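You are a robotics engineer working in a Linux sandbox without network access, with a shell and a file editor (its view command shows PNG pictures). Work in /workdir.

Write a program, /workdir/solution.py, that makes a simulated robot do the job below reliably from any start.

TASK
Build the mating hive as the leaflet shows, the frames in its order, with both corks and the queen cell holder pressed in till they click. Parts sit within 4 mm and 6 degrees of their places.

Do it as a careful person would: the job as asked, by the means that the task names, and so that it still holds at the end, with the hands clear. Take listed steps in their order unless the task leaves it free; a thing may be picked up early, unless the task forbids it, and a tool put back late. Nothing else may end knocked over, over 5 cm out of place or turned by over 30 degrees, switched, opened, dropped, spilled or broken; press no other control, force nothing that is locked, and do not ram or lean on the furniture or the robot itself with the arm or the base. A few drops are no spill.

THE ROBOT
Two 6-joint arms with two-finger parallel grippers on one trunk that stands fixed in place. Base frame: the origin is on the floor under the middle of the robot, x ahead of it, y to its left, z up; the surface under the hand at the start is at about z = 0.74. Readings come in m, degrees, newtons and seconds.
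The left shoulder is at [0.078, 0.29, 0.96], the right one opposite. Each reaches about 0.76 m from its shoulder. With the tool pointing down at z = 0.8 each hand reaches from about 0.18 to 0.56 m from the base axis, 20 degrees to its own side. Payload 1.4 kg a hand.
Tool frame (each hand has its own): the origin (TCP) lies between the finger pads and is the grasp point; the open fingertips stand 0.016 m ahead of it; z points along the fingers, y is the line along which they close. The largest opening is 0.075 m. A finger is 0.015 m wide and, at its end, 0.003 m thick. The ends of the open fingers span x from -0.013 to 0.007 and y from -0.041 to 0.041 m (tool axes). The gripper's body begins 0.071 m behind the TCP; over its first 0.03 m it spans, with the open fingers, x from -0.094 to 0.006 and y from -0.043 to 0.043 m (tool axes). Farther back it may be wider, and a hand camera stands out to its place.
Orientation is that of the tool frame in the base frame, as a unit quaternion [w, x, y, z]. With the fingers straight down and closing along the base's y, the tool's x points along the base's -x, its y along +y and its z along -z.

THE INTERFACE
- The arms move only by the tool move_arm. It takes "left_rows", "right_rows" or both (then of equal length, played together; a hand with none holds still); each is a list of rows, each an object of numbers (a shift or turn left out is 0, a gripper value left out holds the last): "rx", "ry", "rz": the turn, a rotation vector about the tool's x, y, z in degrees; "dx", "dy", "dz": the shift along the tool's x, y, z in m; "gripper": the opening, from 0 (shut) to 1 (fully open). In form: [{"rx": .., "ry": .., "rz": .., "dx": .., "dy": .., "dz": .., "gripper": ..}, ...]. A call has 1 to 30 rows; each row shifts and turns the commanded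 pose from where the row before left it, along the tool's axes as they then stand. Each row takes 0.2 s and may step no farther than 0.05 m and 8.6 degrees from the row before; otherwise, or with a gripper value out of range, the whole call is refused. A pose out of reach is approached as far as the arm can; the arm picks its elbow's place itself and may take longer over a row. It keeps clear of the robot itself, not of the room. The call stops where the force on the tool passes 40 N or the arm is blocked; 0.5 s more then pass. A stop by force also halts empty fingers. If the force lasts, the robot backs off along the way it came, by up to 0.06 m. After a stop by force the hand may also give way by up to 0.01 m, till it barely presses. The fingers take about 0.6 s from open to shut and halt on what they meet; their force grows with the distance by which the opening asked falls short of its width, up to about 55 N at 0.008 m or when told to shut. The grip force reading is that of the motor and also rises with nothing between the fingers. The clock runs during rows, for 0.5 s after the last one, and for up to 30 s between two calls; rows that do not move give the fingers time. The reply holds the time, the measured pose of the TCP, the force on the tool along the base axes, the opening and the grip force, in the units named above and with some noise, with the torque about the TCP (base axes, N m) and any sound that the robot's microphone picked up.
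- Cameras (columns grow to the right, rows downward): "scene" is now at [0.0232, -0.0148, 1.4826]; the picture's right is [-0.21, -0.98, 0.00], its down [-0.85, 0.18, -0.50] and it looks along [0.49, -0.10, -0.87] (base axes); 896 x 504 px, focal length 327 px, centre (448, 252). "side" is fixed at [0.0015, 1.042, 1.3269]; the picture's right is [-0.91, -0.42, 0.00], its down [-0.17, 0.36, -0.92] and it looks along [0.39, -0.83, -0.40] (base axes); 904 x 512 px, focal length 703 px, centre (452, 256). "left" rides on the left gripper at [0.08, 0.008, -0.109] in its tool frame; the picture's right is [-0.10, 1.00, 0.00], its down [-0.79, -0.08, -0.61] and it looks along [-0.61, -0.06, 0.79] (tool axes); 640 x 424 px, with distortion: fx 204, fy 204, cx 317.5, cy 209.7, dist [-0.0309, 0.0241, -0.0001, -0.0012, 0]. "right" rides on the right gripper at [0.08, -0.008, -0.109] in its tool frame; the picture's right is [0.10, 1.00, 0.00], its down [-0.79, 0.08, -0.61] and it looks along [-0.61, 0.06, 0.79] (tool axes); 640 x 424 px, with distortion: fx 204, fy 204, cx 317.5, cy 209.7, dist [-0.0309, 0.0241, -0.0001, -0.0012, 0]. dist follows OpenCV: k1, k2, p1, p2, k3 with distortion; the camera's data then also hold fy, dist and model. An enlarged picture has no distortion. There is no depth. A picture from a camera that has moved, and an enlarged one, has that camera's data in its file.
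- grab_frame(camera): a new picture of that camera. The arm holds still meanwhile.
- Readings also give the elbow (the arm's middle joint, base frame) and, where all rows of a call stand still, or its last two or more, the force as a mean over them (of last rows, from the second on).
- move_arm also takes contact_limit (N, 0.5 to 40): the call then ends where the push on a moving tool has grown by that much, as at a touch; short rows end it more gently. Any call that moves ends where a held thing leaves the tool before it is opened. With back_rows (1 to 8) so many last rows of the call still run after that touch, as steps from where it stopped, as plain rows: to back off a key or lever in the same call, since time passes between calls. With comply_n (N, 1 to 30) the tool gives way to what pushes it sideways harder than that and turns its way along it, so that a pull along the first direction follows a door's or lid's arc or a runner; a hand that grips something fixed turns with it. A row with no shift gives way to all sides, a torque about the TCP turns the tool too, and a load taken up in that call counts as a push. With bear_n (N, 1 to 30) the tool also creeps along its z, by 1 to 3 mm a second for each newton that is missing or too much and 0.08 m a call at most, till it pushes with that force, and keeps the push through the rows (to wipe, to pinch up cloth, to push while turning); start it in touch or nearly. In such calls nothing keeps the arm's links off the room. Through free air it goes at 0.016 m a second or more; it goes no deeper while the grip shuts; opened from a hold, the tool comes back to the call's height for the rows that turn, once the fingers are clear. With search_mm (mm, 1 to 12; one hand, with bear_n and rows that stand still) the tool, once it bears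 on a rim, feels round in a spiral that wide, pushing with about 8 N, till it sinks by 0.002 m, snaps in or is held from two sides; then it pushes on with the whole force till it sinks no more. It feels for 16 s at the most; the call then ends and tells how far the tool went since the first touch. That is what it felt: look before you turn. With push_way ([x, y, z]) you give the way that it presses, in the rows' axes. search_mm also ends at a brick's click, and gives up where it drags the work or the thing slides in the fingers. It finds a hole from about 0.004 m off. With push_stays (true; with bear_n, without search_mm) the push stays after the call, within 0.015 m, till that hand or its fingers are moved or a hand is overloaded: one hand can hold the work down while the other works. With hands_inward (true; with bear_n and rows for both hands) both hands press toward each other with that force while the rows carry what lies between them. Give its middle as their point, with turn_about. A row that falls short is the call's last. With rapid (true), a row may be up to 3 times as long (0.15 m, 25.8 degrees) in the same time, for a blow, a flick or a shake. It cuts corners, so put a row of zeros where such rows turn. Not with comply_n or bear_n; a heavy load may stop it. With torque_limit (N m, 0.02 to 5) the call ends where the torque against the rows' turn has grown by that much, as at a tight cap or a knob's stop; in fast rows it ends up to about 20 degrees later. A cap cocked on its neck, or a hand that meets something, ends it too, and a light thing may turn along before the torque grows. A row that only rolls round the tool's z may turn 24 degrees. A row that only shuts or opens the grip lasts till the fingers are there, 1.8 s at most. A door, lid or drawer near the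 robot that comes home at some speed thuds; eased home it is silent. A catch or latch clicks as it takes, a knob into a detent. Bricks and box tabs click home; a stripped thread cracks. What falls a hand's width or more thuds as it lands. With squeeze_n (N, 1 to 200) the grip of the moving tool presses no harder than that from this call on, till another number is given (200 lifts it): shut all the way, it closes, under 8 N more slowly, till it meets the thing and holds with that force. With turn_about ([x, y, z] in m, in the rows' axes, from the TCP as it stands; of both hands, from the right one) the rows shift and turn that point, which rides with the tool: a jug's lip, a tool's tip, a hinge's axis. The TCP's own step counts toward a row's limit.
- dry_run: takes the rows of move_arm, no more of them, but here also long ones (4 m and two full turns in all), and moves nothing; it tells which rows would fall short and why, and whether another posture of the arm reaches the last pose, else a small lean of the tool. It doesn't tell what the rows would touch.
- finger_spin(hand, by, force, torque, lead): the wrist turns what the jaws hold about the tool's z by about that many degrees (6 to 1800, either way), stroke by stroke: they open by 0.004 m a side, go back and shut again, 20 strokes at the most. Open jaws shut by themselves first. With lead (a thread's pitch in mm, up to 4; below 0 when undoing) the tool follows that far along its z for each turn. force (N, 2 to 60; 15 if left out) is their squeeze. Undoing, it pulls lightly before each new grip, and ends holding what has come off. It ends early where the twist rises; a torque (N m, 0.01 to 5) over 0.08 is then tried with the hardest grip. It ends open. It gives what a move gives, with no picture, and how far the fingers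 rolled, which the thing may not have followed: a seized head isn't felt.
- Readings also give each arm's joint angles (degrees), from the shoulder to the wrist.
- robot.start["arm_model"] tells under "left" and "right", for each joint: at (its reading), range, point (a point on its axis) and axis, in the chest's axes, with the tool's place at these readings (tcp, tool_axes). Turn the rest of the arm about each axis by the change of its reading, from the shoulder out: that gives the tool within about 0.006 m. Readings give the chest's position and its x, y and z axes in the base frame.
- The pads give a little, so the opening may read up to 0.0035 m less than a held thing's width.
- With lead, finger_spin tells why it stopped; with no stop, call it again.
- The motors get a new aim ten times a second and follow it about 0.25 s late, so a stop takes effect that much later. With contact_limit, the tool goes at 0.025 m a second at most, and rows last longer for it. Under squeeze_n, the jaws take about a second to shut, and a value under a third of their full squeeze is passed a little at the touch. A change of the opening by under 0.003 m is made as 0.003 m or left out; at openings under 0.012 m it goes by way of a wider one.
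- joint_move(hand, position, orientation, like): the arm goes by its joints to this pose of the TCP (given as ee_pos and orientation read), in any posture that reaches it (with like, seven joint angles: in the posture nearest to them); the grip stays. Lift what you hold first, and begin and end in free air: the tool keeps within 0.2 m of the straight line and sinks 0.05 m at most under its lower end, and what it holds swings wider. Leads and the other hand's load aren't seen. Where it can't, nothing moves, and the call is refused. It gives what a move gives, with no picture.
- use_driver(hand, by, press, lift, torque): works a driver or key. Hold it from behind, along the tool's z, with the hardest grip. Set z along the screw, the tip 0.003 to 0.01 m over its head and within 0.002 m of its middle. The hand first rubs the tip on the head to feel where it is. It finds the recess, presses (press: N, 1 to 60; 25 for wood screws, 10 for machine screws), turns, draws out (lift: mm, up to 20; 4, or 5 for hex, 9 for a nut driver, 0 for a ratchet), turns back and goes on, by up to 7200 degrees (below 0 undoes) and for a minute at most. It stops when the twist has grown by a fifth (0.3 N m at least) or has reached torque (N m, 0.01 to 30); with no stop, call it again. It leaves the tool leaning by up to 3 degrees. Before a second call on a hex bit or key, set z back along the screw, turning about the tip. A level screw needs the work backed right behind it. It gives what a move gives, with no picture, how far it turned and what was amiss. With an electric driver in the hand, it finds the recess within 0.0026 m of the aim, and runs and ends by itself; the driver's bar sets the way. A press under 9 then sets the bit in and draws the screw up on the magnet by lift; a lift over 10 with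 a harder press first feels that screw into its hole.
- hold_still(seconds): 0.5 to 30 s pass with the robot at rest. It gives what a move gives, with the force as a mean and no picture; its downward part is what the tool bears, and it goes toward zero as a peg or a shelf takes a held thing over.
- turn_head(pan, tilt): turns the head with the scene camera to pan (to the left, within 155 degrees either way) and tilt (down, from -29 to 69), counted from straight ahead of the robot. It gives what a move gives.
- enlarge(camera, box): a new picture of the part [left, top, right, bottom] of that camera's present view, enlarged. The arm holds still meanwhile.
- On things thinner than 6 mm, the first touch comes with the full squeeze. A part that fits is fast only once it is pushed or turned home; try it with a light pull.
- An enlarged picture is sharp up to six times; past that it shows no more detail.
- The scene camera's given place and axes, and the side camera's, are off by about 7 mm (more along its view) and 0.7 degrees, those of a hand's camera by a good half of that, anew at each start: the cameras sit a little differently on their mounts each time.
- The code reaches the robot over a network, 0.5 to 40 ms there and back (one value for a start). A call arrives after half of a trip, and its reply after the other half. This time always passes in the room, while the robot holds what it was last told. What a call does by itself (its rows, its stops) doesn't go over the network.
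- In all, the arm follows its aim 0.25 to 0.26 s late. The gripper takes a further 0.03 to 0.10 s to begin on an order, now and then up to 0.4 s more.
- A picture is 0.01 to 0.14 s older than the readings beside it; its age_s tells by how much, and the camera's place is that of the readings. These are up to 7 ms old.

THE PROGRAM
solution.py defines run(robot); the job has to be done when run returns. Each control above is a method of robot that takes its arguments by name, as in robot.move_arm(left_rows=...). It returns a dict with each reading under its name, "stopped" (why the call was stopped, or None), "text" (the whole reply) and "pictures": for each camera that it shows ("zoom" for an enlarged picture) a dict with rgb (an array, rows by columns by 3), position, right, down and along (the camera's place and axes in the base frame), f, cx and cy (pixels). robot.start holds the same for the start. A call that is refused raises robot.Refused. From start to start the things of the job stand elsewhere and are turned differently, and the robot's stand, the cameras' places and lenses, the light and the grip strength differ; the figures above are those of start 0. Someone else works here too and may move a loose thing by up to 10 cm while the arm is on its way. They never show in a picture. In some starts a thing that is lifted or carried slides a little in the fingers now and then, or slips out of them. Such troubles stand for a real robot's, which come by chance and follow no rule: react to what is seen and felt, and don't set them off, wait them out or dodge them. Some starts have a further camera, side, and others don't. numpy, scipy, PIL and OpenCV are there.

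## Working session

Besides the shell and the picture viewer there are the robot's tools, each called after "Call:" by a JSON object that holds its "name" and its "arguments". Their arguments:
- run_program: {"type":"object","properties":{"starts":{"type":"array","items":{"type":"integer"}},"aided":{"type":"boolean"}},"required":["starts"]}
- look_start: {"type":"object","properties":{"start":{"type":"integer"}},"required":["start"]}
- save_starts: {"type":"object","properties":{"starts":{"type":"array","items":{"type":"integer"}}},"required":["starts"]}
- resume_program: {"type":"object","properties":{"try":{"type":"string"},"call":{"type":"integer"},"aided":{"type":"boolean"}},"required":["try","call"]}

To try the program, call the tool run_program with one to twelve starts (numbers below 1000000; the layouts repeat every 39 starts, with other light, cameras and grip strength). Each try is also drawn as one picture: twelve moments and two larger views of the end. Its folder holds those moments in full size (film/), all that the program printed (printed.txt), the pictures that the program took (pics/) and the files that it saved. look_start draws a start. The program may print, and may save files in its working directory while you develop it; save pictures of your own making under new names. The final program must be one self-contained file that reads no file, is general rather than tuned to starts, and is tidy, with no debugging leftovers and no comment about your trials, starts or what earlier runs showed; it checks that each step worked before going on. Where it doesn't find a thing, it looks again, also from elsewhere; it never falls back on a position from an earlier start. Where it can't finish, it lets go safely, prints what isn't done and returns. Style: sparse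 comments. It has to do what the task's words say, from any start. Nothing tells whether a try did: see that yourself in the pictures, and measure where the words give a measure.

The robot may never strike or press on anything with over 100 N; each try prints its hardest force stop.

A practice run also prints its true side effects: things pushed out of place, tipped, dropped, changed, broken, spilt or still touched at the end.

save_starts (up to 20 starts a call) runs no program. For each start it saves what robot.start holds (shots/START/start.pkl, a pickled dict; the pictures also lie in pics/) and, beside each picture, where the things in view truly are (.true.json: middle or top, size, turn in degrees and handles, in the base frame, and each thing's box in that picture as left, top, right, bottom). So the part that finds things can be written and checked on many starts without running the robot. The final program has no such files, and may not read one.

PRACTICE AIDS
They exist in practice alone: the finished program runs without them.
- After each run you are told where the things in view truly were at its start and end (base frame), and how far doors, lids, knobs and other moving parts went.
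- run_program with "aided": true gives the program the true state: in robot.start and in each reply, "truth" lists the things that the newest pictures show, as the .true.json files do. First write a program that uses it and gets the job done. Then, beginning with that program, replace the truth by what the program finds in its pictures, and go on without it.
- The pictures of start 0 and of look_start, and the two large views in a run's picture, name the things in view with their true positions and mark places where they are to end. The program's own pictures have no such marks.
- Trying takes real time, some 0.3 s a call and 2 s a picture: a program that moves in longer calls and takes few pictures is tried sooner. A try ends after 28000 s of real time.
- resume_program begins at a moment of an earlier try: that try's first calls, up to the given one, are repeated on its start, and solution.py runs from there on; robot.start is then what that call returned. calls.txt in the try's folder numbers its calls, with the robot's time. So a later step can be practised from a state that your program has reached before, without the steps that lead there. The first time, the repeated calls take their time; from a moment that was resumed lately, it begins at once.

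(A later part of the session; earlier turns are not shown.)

View /tmp/m.jpg

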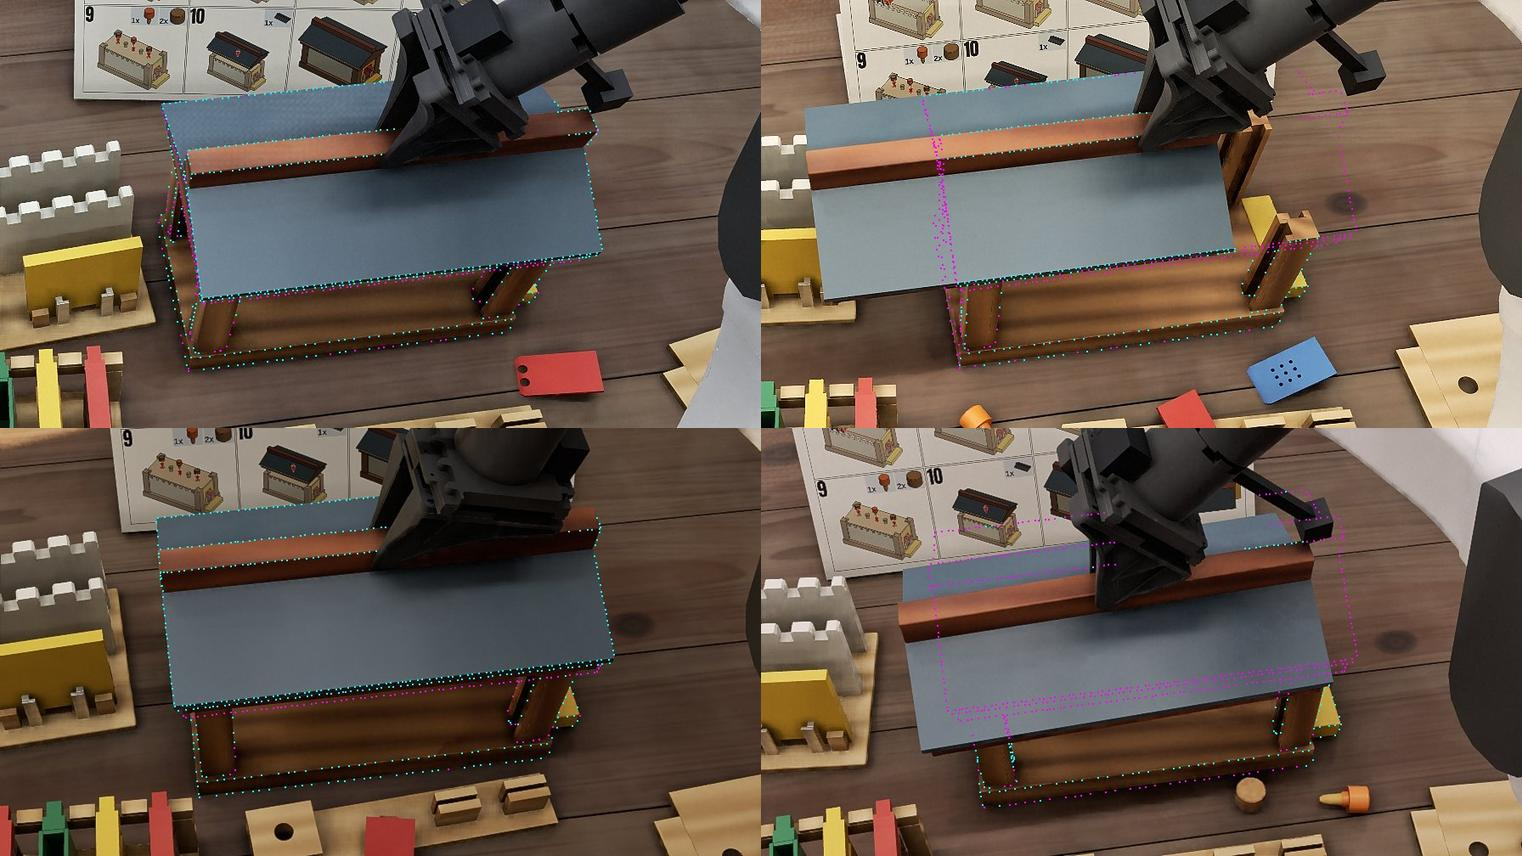

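```bash
cd /workdir; ls; wc -l src/*.py; cat src/j_job.py
```

```text
b0.pkl
b1.pkl
bp.py
build.py
ck
dev.py
dev2.py
dims.py
e1.py
e10.py
e11.py
e12.py
e2.py
e3.py
e4.py
e5.py
e6.py
e7.py
e8.py
e9.py
ed.py
kv.pkl
lg.sh
log.txt
mont.py
par.sh
pics
runs
shots
solution.py
src
src_old
src_old2
src_old3
src_old4
src_old5
src_old6
src_old7
src_old8
start0
t_21.py
t_21b.py
t_all.py
t_allsum.py
t_b2.py
t_bench.py
t_bundle.py
t_c1.py
t_c2.py
t_c3.py
t_c4.py
t_c5.py
t_c6.py
t_c7.py
t_col.py
t_col2.py
t_cork.py
t_cork0.py
t_dbg.py
t_dbg2.py
t_dim.py
t_dry.py
t_ease.py
t_find.py
t_fing.py
t_fing2.py
t_fitdim.py
t_grip.py
t_h1.py
t_h2.py
t_h3.py
t_h4.py
t_held.py
t_hive.py
t_hole.py
t_jump.py
t_kin.py
t_l1.py
t_leaf.py
t_leaf2.py
t_log.py
t_look.py
t_map.py
t_mos.py
t_o.py
t_odds.py
t_plan.py
t_plat.py
t_rack.py
t_rel.py
t_rep.py
t_repsum.py
t_roof.py
t_slide.py
t_small.py
t_st.py
t_stat.py
t_tmp.py
t_world.py
t_zoom.py
v
variants.py
w0.pkl
worlds.pkl
ws
x1.py
x2.py
x3.py
x4.py
x5.py
x_common.py
x_survey.py
z_debug.py
   206 src/a_kin.py
   126 src/b_solid.py
   121 src/c_shapes.py
   324 src/d_see.py
   188 src/e_find.py
   272 src/f_world.py
   163 src/g_hand.py
   422 src/h_plan.py
   207 src/i_arm.py
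   368 src/j_job.py
   370 src/k_build.py
  2767 total


# ---------------------------------------------------------------- moving and looking

class Hands:
    """The two arms in the world of things."""

    def __init__(self, robot):
        self.robot, self.world, self.tried = robot, World(), collections.Counter()
        self.attempt, self.head, self.homes = None, None, {}
        self.arms = [Arm(robot, hand) for hand in HANDS]
        self.arms[0].other, self.arms[1].other = self.arms[::-1]

    def room(self, but=()):
        return self.world.room([arm.load for arm in self.arms] + list(but))

    def go(self, arm, q, shake=0.0):
        other = arm.other
        nodes = route(arm, self.room(), arm.q, q, arm.width, arm.carried(), balls(other, other.q, other.width, other.carried()))
        arm.follow(nodes[1:], shake)

    def reach(self, arm, T, shake=0.0):
        q, spare = arm.solve(T)
        if spare[0] < -4:
            raise Snag('out of reach of the %s arm' % arm.hand)
        self.go(arm, q[0], shake)

    def park(self, arm):
        if arm.load is None and np.abs(arm.q - PARKED).max() > 5:
            self.go(arm, PARKED)

    def overview(self, pan=-8, tilt=57):
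        for arm in self.arms:
            self.park(arm)
        self.robot.turn_head(pan=pan, tilt=tilt)
        view = mosaic([self.robot.enlarge(camera='scene', box=[left, top, left + 304, top + 171])['pictures']['zoom']
                       for top in (84, 249) for left in (0, 296, 592)])
        view.T, self.head = view.told @ self.world.level, view.told
        return view

    def oversee(self, arm):
        """Sets the hive right against a load that hides it from the hand, by a look from the head."""
        world, hive, part = self.world, self.world['hive'], arm.load
        view = enlarged(self.robot, 'scene', self.head, np.vstack([hive.corners, part.corners]))
        view.T = view.told @ world.level
        load, *kin = seen = [Thing(t.name, t.shape, t.T) for t in [part] + world.family(hive)]
        unknowns = [Unknown(kin, hive.centre, leeway((3, 3, 0), (0, 0, 1))), Unknown([load], load.centre, leeway((4, 4, 0.7), (0.15, 0.15, 1.2)))]
        shares = fit([view], seen, gripper(arm.T, arm.width), unknowns, 700, tries=3)
        if shares.pop(load)[0] > 0.5 and merit_of(shares) > 0.45:
            world.move(hive, upright(part.T @ inv(load.T) @ kin[0].T, hive.T[2, 3]))

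    def vantage(self, arm, part, T):
        """A pose well clear of everything, from which the hand sees a part that it is to grip at T."""
        back, up = np.array(list(itertools.product((45, 60, 80, 105), (0, 20, 45, 75, 110)))).T
        Ts = np.array([shifted(T @ at(0, 0, -b), Z * u * MM) for b, u in zip(back, up)])
        q, spare = arm.solve(Ts)
        room, other = self.room(), arm.other
        near = apart(*balls(arm, q, arm.width), *balls(other, other.q, other.width, other.carried()))
        cost = (np.hypot(back, up) + 100 * ~self.room([part]).shows(eyes_of(Ts), T[:3, 3]) + 80 * ~room.clear(arm, q, arm.width, 3)
                + 200 * ~room.clear(arm, q, arm.width, 2) + 80 * (near < 0.02) + 20 * (7 - spare).clip(0) + 1000 * (spare < 1))
        return Ts[cost.argmin()] if cost.min() < 500 else T @ at(0, 0, -STAND_OFF)

    @staticmethod
    def focus(arm, part, T):
        corners = np.vstack([part.corners, carry(T, part.shape.corners)])
        tips = carry(arm.T, np.array([(0, 40, 16), (0, -40, 16), (20, 0, 50)]) * MM)
        return np.vstack([corners[(corners - arm.T[:3, 3]) @ arm.T[:3, 0] > -0.04], tips])

    def look(self, arm, pts, target=None, ways=None):
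        """Looks at some points and corrects the arms, the load and the things. Returns how well each thing fits."""
        view, world, other = arm.picture(pts), self.world, arm.other
        own, others = arm.body(), other.body()
        fixed = [t for t in world.known([arm.load, other.load]) if t.name != 'leaflet']
        near = [t for t in fixed if np.linalg.norm(t.centre - pts.mean(0)) < t.shape.radius + 0.5 * np.linalg.norm(np.ptp(pts, axis=0)) + 0.2]
        scene = Scene(view, near + own + others + [world['leaflet'], world.platform])
        before = [(t, t.T) for t in fixed + own + others]
        eye, surprise = scene.seek(near, [view] + own, arm.T[:3, 3], arm.ways(arm.q), 200)
        unknowns = [eye] + [Unknown(world.family(b), b.centre, slack(b) / 2) for b in near if b.base is None and b is not target]
        if target is not None and target is other.load:
            unknowns.append(scene.seek([target], others, other.T[:3, 3], np.hstack([other.ways(other.q), leeway(3, 1)]))[0])
        elif target is not None:
            for u in unknowns:
                u.leave(target)
            ways = slack(target) if ways is None else ways
            kin = [t for t in world.family(target) if t not in own] if target.base is None else [target]
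            scene.seek(kin, kin, target.centre, ways)
            unknowns.append(Unknown(kin, target.centre, ways / 2))
        shares = scene.match(near + [target] * (target is not None and target not in near), unknowns, wide=False)
        if merit_of(shares) < 0.25 and shares.get(target, [0])[0] < 0.4:
            view.T, eye.doubt = arm.T @ arm.eye, eye.ways @ eye.ways.T
            for thing, T in before:
                thing.T = T
        arm.doubt = arm.doubt * surprise ** 2
        if arm.load is not None and arm.load.sure:
            shares.update(self.find_load(arm, scene, own[2].T))
        if target is not None and target is other.load:
            other.learn(other.q, others[2].T, unknowns[-1].doubt)
        arm.learn(arm.q, own[2].T, eye.doubt)
        arm.update()
        other.update()
        return shares

    @staticmethod
    def find_load(arm, scene, tool):
        """Finds how the load sits in the fingers, and searches more widely if it seems to have slid or swung."""
        part = arm.load
        G = squared(part.name, arm.G, arm.hold)

        def fitted(slip):
            part.T = tool @ slip @ inv(G)
            ways = leeway((1.5, 0.4, 1.5), (0.7, 3, 0.7), tool) if part.name in PRESSED else leeway((3, 0.4, 3), (0.7, 4, 0.7), tool)
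            ways = np.hstack([ways, leeway(0, (0, 0, 3 * (part.name in ROUND)), part.T)])
            shares = scene.match([part], [scene.seek([part], [part], tool[:3, 3], ways, 700)[0]], 700, False)
            return merit_of(shares), part.T, shares

        best = fitted(np.eye(4))
        if part.name not in PRESSED and (best[0] < 0.45 or gap(inv(best[1]) @ tool, G)[0] > 2.5 * MM):
            slips = [at(x * s, 0, z * s) for x, z in ((5, 0), (0, 5)) for s in BOTH]
            slips += [at(0, 0, 8) @ turn(Y, a * s) @ at(0, 0, -8) for a in (15, 30, 45, 60) for s in BOTH if best[0] < 0.45]
            rival = max(map(fitted, slips), key=lambda r: r[0])
            best = rival if rival[0] > max(best[0] + 0.02, 0.5) else best
        part.T, arm.G = best[1], inv(best[1]) @ tool
        return best[2]

    def calibrate(self, arm):
        self.park(arm.other)
        x, side = self.world['hive'].T[0, 3], SIDE[arm.hand]
        down = turn(Y, 180)
        arm.grip(0.075)
        for k, T in enumerate((pose((0.5 * x + 0.09, 0.2 * side, 1.0), down),
                               pose((x - 0.12, -0.08 + 0.2 * side, 0.98), turn(Z, -45 * side) @ turn(Y, -15) @ down),
                               pose((x - 0.1, -0.08 + 0.16 * side, 0.97), turn(Z, 10 * side) @ turn(Y, -25) @ down))):
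            self.reach(arm, T)
            if k == 0:
                arm.find_fingers()
            self.look(arm, carry(arm.T, [(0.08, 0.3, 0.2), (0.08, -0.3, 0.2), (0, 0, 0.016)]))


# ---------------------------------------------------------------- taking and setting

# The crown board goes down between the posts one corner after the other: height over the posts, roll, pitch and offsets.
CORNER_BY_CORNER = ((4, 0, 0, 0, 0), (10, 4.9, 2, 3, 3), (2.75, 4.9, 2, 3, 3), (2.75, 4.9, 2, 3, -3), (-0.75, 0, 2, 3, -2.5),
                    (-0.75, 0, 2, -3.5, 3), (-3.75, 4.9, 1.45, -3, 2.5), (-3.75, 4.9, 1.45, -3, -3), (-8.5, 0, 0.8, -2, -2), (-12, 0, 0, 0, 0))

# The other way round in which a part looks much the same from afar.
TWINS = {'cork': at(0, 0, 20.8) @ turn(X, 180), 'vent wall': turn(Z, 180), 'entrance wall': turn(Z, 180)}


class Handler(Hands):
    def see_part(self, arm, part, least, first=False):
        """Corrects a part's pose by sight. Boards are seen edge-on from close by, so only the first look tells how they are turned."""
        ways = slack(part)
        if not first and part.name in BOARDS:
            ways = ways[:, ~ways[3:].any(0)]
        share, n = self.look(arm, self.focus(arm, part, part.T), part, ways)[part]
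        if first and part.name in TWINS and part.base is None and part is not arm.other.load:
            twin = Thing(part.name, part.shape, part.T @ TWINS[part.name])
            hiders = self.world.known([part]) + arm.body()
            other, m = fit([arm.view], [twin], hiders, [Unknown([twin], twin.centre, ways)], tries=2)[twin]
            if (other - 0.5) * m > (share - 0.5) * n + 10 * part.T[2, 2] and abs(part.T[2, 2]) > 0.95:
                part.T, share, n = twin.T, other, m
        if share < least and n >= 20 or not part.sure and share < 0.55:
            part.sure = part is arm.other.load
            raise Snag('the %s is not where it was' % part.name)
        part.sure = True

    def sight(self, arm, part, hold):
        """Brings the open hand near a part and looks. Tells whether the part lies as it was thought to."""
        before, arm.opening, self.attempt = part.T, hold.opening, (arm, part.name, hold.G)
        arm.grip(hold.opening)
        self.reach(arm, self.vantage(arm, part, part.T @ hold.A))
        self.see_part(arm, part, 0.45, True)
        shift, angle = gap(before @ hold.G, part.T @ hold.G)
        return shift < 6 * MM and angle < 6

    def close_on(self, arm, part, hold):
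        """Brings the open fingers round a part by sight and shuts them. Returns the tool's pose in the part's frame."""
        def wanted(back=0):
            return part.T @ hold.A @ at(0, 0, -back)

        self.reach(arm, wanted(STAND_OFF), 0.5)
        self.see_part(arm, part, 0.3)
        room = min((hold.opening - hold.width) / 2, 7 * MM)
        if abs((inv(wanted()) @ arm.T)[1, 3]) > 0.4 * room or room < 4 * MM:
            arm.glide(wanted(0.8 * STAND_OFF), shake=0.5)
            self.see_part(arm, part, 0.3)
        for _ in range(3):
            arm.glide(wanted())
            self.see_part(arm, part, 0.2)
            if gap(arm.T, wanted())[0] < 2.5 * MM or arm.force[2] > 20:
                break
        if gap(arm.T, wanted())[0] > 6 * MM:
            raise Snag('the fingers do not get round the %s' % part.name)
        G = inv(part.T) @ arm.T
        arm.grip(*np.arange(hold.opening - 8 * MM, hold.width + 6 * MM, -8 * MM), hold.width + 2 * MM, hold.width - 3 * MM, 0, 0)
        return G

    def take(self, arm, part, hold):
        G = hold.G @ inv(hold.A) @ self.close_on(arm, part, hold)
        if not -5 * MM < arm.width - hold.width < 4 * MM:
            raise Snag('the fingers missed the %s' % part.name)
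        arm.load, arm.G, arm.hold, arm.clicked, arm.bias = part, squared(part.name, G, hold), hold, False, 0.0

    def see_load(self, arm, T=None, target=None, ways=None):
        """Checks by sight that the load is still held as planned. Tells whether the thing that it is to go to is in its place."""
        part = arm.load
        shares = self.look(arm, self.focus(arm, part, part.T if T is None else T), target, ways)
        share, n = shares[part]
        if share < 0.25 and n >= 30 and arm.width < arm.hold.width - 2 * MM:
            arm.lost = True
            raise Snag('the %s is not in the hand' % part.name)
        shift, angle = gap(arm.G, arm.hold.G)
        if shift > 7 * MM or angle > 8 and part.name not in ROUND:
            arm.hold = Holds(squared(part.name, arm.G, arm.hold), arm.hold.width, arm.hold.opening, 0)
            raise Snag('the %s has slid in the fingers' % part.name)
        kin = {t: shares[t] for t in self.world.family(target) if t in shares} if target else {}
        return sum(n for _, n in kin.values()) < 40 or merit_of(kin) > 0.3

    def pick(self, arm, part, hold):
        way = way_out(part)
        self.take(arm, part, hold)
        arm.source, part.base = (part.base, part.T), None
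        arm.glide(shifted(arm.T, way[-1]))
        self.see_load(arm)

    def let_go(self, arm):
        hold = arm.hold
        arm.glide(arm.T)
        arm.load, arm.opening = None, hold.opening
        arm.grip(hold.width + 2 * MM, hold.opening)
        arm.back_off()

    def hand_over(self, arm, plan):
        part, taker = arm.load, plan.taker
        self.reach(arm, plan.S @ arm.G)
        self.see_load(arm)
        self.sight(taker, part, plan.take)
        self.take(taker, part, plan.take)
        taker.source = arm.source
        self.let_go(arm)
        self.park(arm)
        self.see_load(taker)

    def lower(self, arm, S):
        part = arm.load
        arm.glide(shifted(S, 0.006 * Z) @ arm.G)
        arm.glide(shifted(S, -0.004 * Z) @ arm.G, 0.002)
        self.let_go(arm)
        part.T, part.sure = S, False

    def set_down(self, arm, S):
        part = arm.load
        self.reach(arm, shifted(S, 0.03 * Z) @ arm.G)
        self.see_load(arm, S)
        self.lower(arm, S)
        part.sure = self.look(arm, self.focus(arm, part, S), part)[part][0] > 0.55

    def insert(self, arm, parent, local, seat):
        """Brings the load over its place, feels it into its guides and lowers it to local, from where it settles on its seat."""
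        part = arm.load
        name, gate = part.name, GATE.get(part.name, DEPTH[part.name])
        lean, sink = 1.2 * ('slide' in name), 11 if name == 'roof' else 8 if name in PRESSED else 6

        def place(height=0.0, x=0.0, y=0.0):
            return parent.T @ local @ at(x + arm.bias, y, height)

        def see():
            if not self.see_load(arm, place(), parent):
                raise Snag('the hive is not where it was')
            if name == 'roof' and np.abs(part.off(place())).max() < 70:
                self.oversee(arm)

        def above():
            heights = part.off(place())[:, 2]
            return heights.mean() - 0.4 if name in PRESSED else heights.max()

        def follow(path):
            arm.play(list(arm.solve(np.array(path) @ arm.G)[0]))

        def wiggle(heights, size, lean):
            twist = np.degrees((size - 2) * MM / max(part.shape.radius, 0.06))
            path = [place(h, size * np.sin(k * 0.41), lean + size * np.sin(k * np.pi / 3)) @ turn(Z, twist * np.sin(k * 0.7))
                    for k, h in enumerate(heights)]
            follow(path + [place(heights[-1], 0, lean)])

        def tilt_in(s):
            stops = [place(gate + h, s * x, s * y) @ turn(X, s * roll) @ turn(Y, -s * pitch) for h, roll, pitch, x, y in CORNER_BY_CORNER]
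            follow([blend(a, b, k / 4) for a, b in zip(stops, stops[1:]) for k in (1, 2, 3, 4)])

        # The feeder is thick and goes down next to the posts, so it keeps away from them at first.
        clear = 4 * np.sign(inv(local)[1, 3]) if name == 'feeder' else 0
        hovers = [place(DEPTH[name] + h, 0, clear - 8 * lean) @ arm.G for h in (25, 17, 10)]
        hover = next((T for T in hovers if arm.solve(T)[1][0] > 7), hovers[-1])
        for T in [shifted(hover, (-0.13, 0, 0.01))] * (name == 'roof') + [hover]:
            self.reach(arm, T, 0.4)
            see()
        arm.source = self.world['hive'], place()
        if gate < DEPTH[name]:
            arm.glide(place(DEPTH[name] + 6, 0, clear) @ arm.G)
        if clear:
            arm.glide(place(gate + 16, 0, clear) @ arm.G)
        for attempt in range(6 if name in BOARDS else 4):
            for _ in range(3):
                arm.glide(place(gate + 4, 0, -2 * lean) @ arm.G, shake=0.5)
                see()
                if above() > gate + 16:
                    raise Snag('the %s is caught on its way in' % name)
                if np.abs(part.off(place(gate + 4, 0, -2 * lean))[:, :2]).max() < 2:
                    break
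            if name == 'crown board' and attempt % 2 == 0:
                tilt_in((1 - attempt) * -np.sign(arm.G[0, 3]))
            else:
                wiggle(np.maximum(gate + 3 - np.arange(22 + 6 * min(attempt, 2)), gate - sink), 2.0 + 0.9 * min(attempt, 3), lean)
            see()
            if above() < gate - 2 or arm.clicked and name in PRESSED:
                break

            # A board that has landed on one end is too far out on that side.
            drop = -(inv(place()) @ part.T)[2, 0] * 2 * part.shape.high[0] / MM
            if name in BOARDS and abs(drop) > 1.5:
                arm.bias = np.clip(arm.bias + np.sign(drop) * (3 if attempt < 3 else 2), -8, 8)
        else:
            raise Snag('the %s does not go in' % name)
        for attempt in range(8 * (name not in PRESSED)):
            goal = max(above() - 25, -4)
            arm.glide(place(goal) @ arm.G, 0.005)
            if above() < 2.5:
                break
            if goal < 0 or above() > goal + 6:
                see()
                if above() < 2.5 + attempt * (goal < 0):
                    break
                wiggle([max(above() - 6, -4)] * 15, 2, 0)
        self.let_go(arm)
        part.T = parent.T @ seat @ inv(place()) @ part.T
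        self.confirm(arm, part, lambda: parent.T @ seat)

    def press(self, part, place):
        """Presses on a part that sits in its hole with the shut fingertips, till it clicks."""
        planner = Planner(self.arms, self.room([part]), part.name, [place], [0.03 * Z], None)
        plan = cheapest(planner.direct(arm, pushes(part.name)) for arm in self.arms)
        if not np.isfinite(plan.cost):
            raise Snag('no way to press the %s' % part.name)
        arm = plan.chain
        self.park(arm.other)
        self.reach(arm, shifted(place, 0.035 * Z) @ plan.hold.G)
        arm.grip(0)
        arm.clicked, arm.opening = False, 0
        for height in (0.015, 0.006):
            self.see_part(arm, part, 0.2)
            arm.glide(pose(part.T[:3, 3] + height * Z, place) @ plan.hold.G, shake=0.5)
        arm.bear(30)
        arm.glide(shifted(arm.T, 0.03 * Z))
        self.see_part(arm, part, 0.2)
        self.tried[part] += 1
        part.home = arm.clicked or self.tried[part] > 1 and np.linalg.norm((part.T - place)[:3, 3]) < 2 * MM

    def confirm(self, arm, part, place):
        """Checks by sight that a part which was let go sits at its place."""
        doubt = 2 + np.abs(part.off(place())).max() / 3
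        side, trust = (0.7, 0.85) if part.name in BOARDS else (doubt / 2, 0.6)
        part.T, part.base = blend(part.T, place(), trust), self.world['hive']
        share, n = self.look(arm, self.focus(arm, part, place()), part, leeway((side, side, doubt), (1, 1, 0.5)))[part]
        if n >= 20 and (share < 0.3 or share > 0.55 and astray(part, place()) > 4):
            part.sure = share > 0.55
            raise Snag('the %s does not sit at its place' % part.name)
        if arm.clicked or part.name not in PRESSED:
            part.T, part.home = place(), True
```

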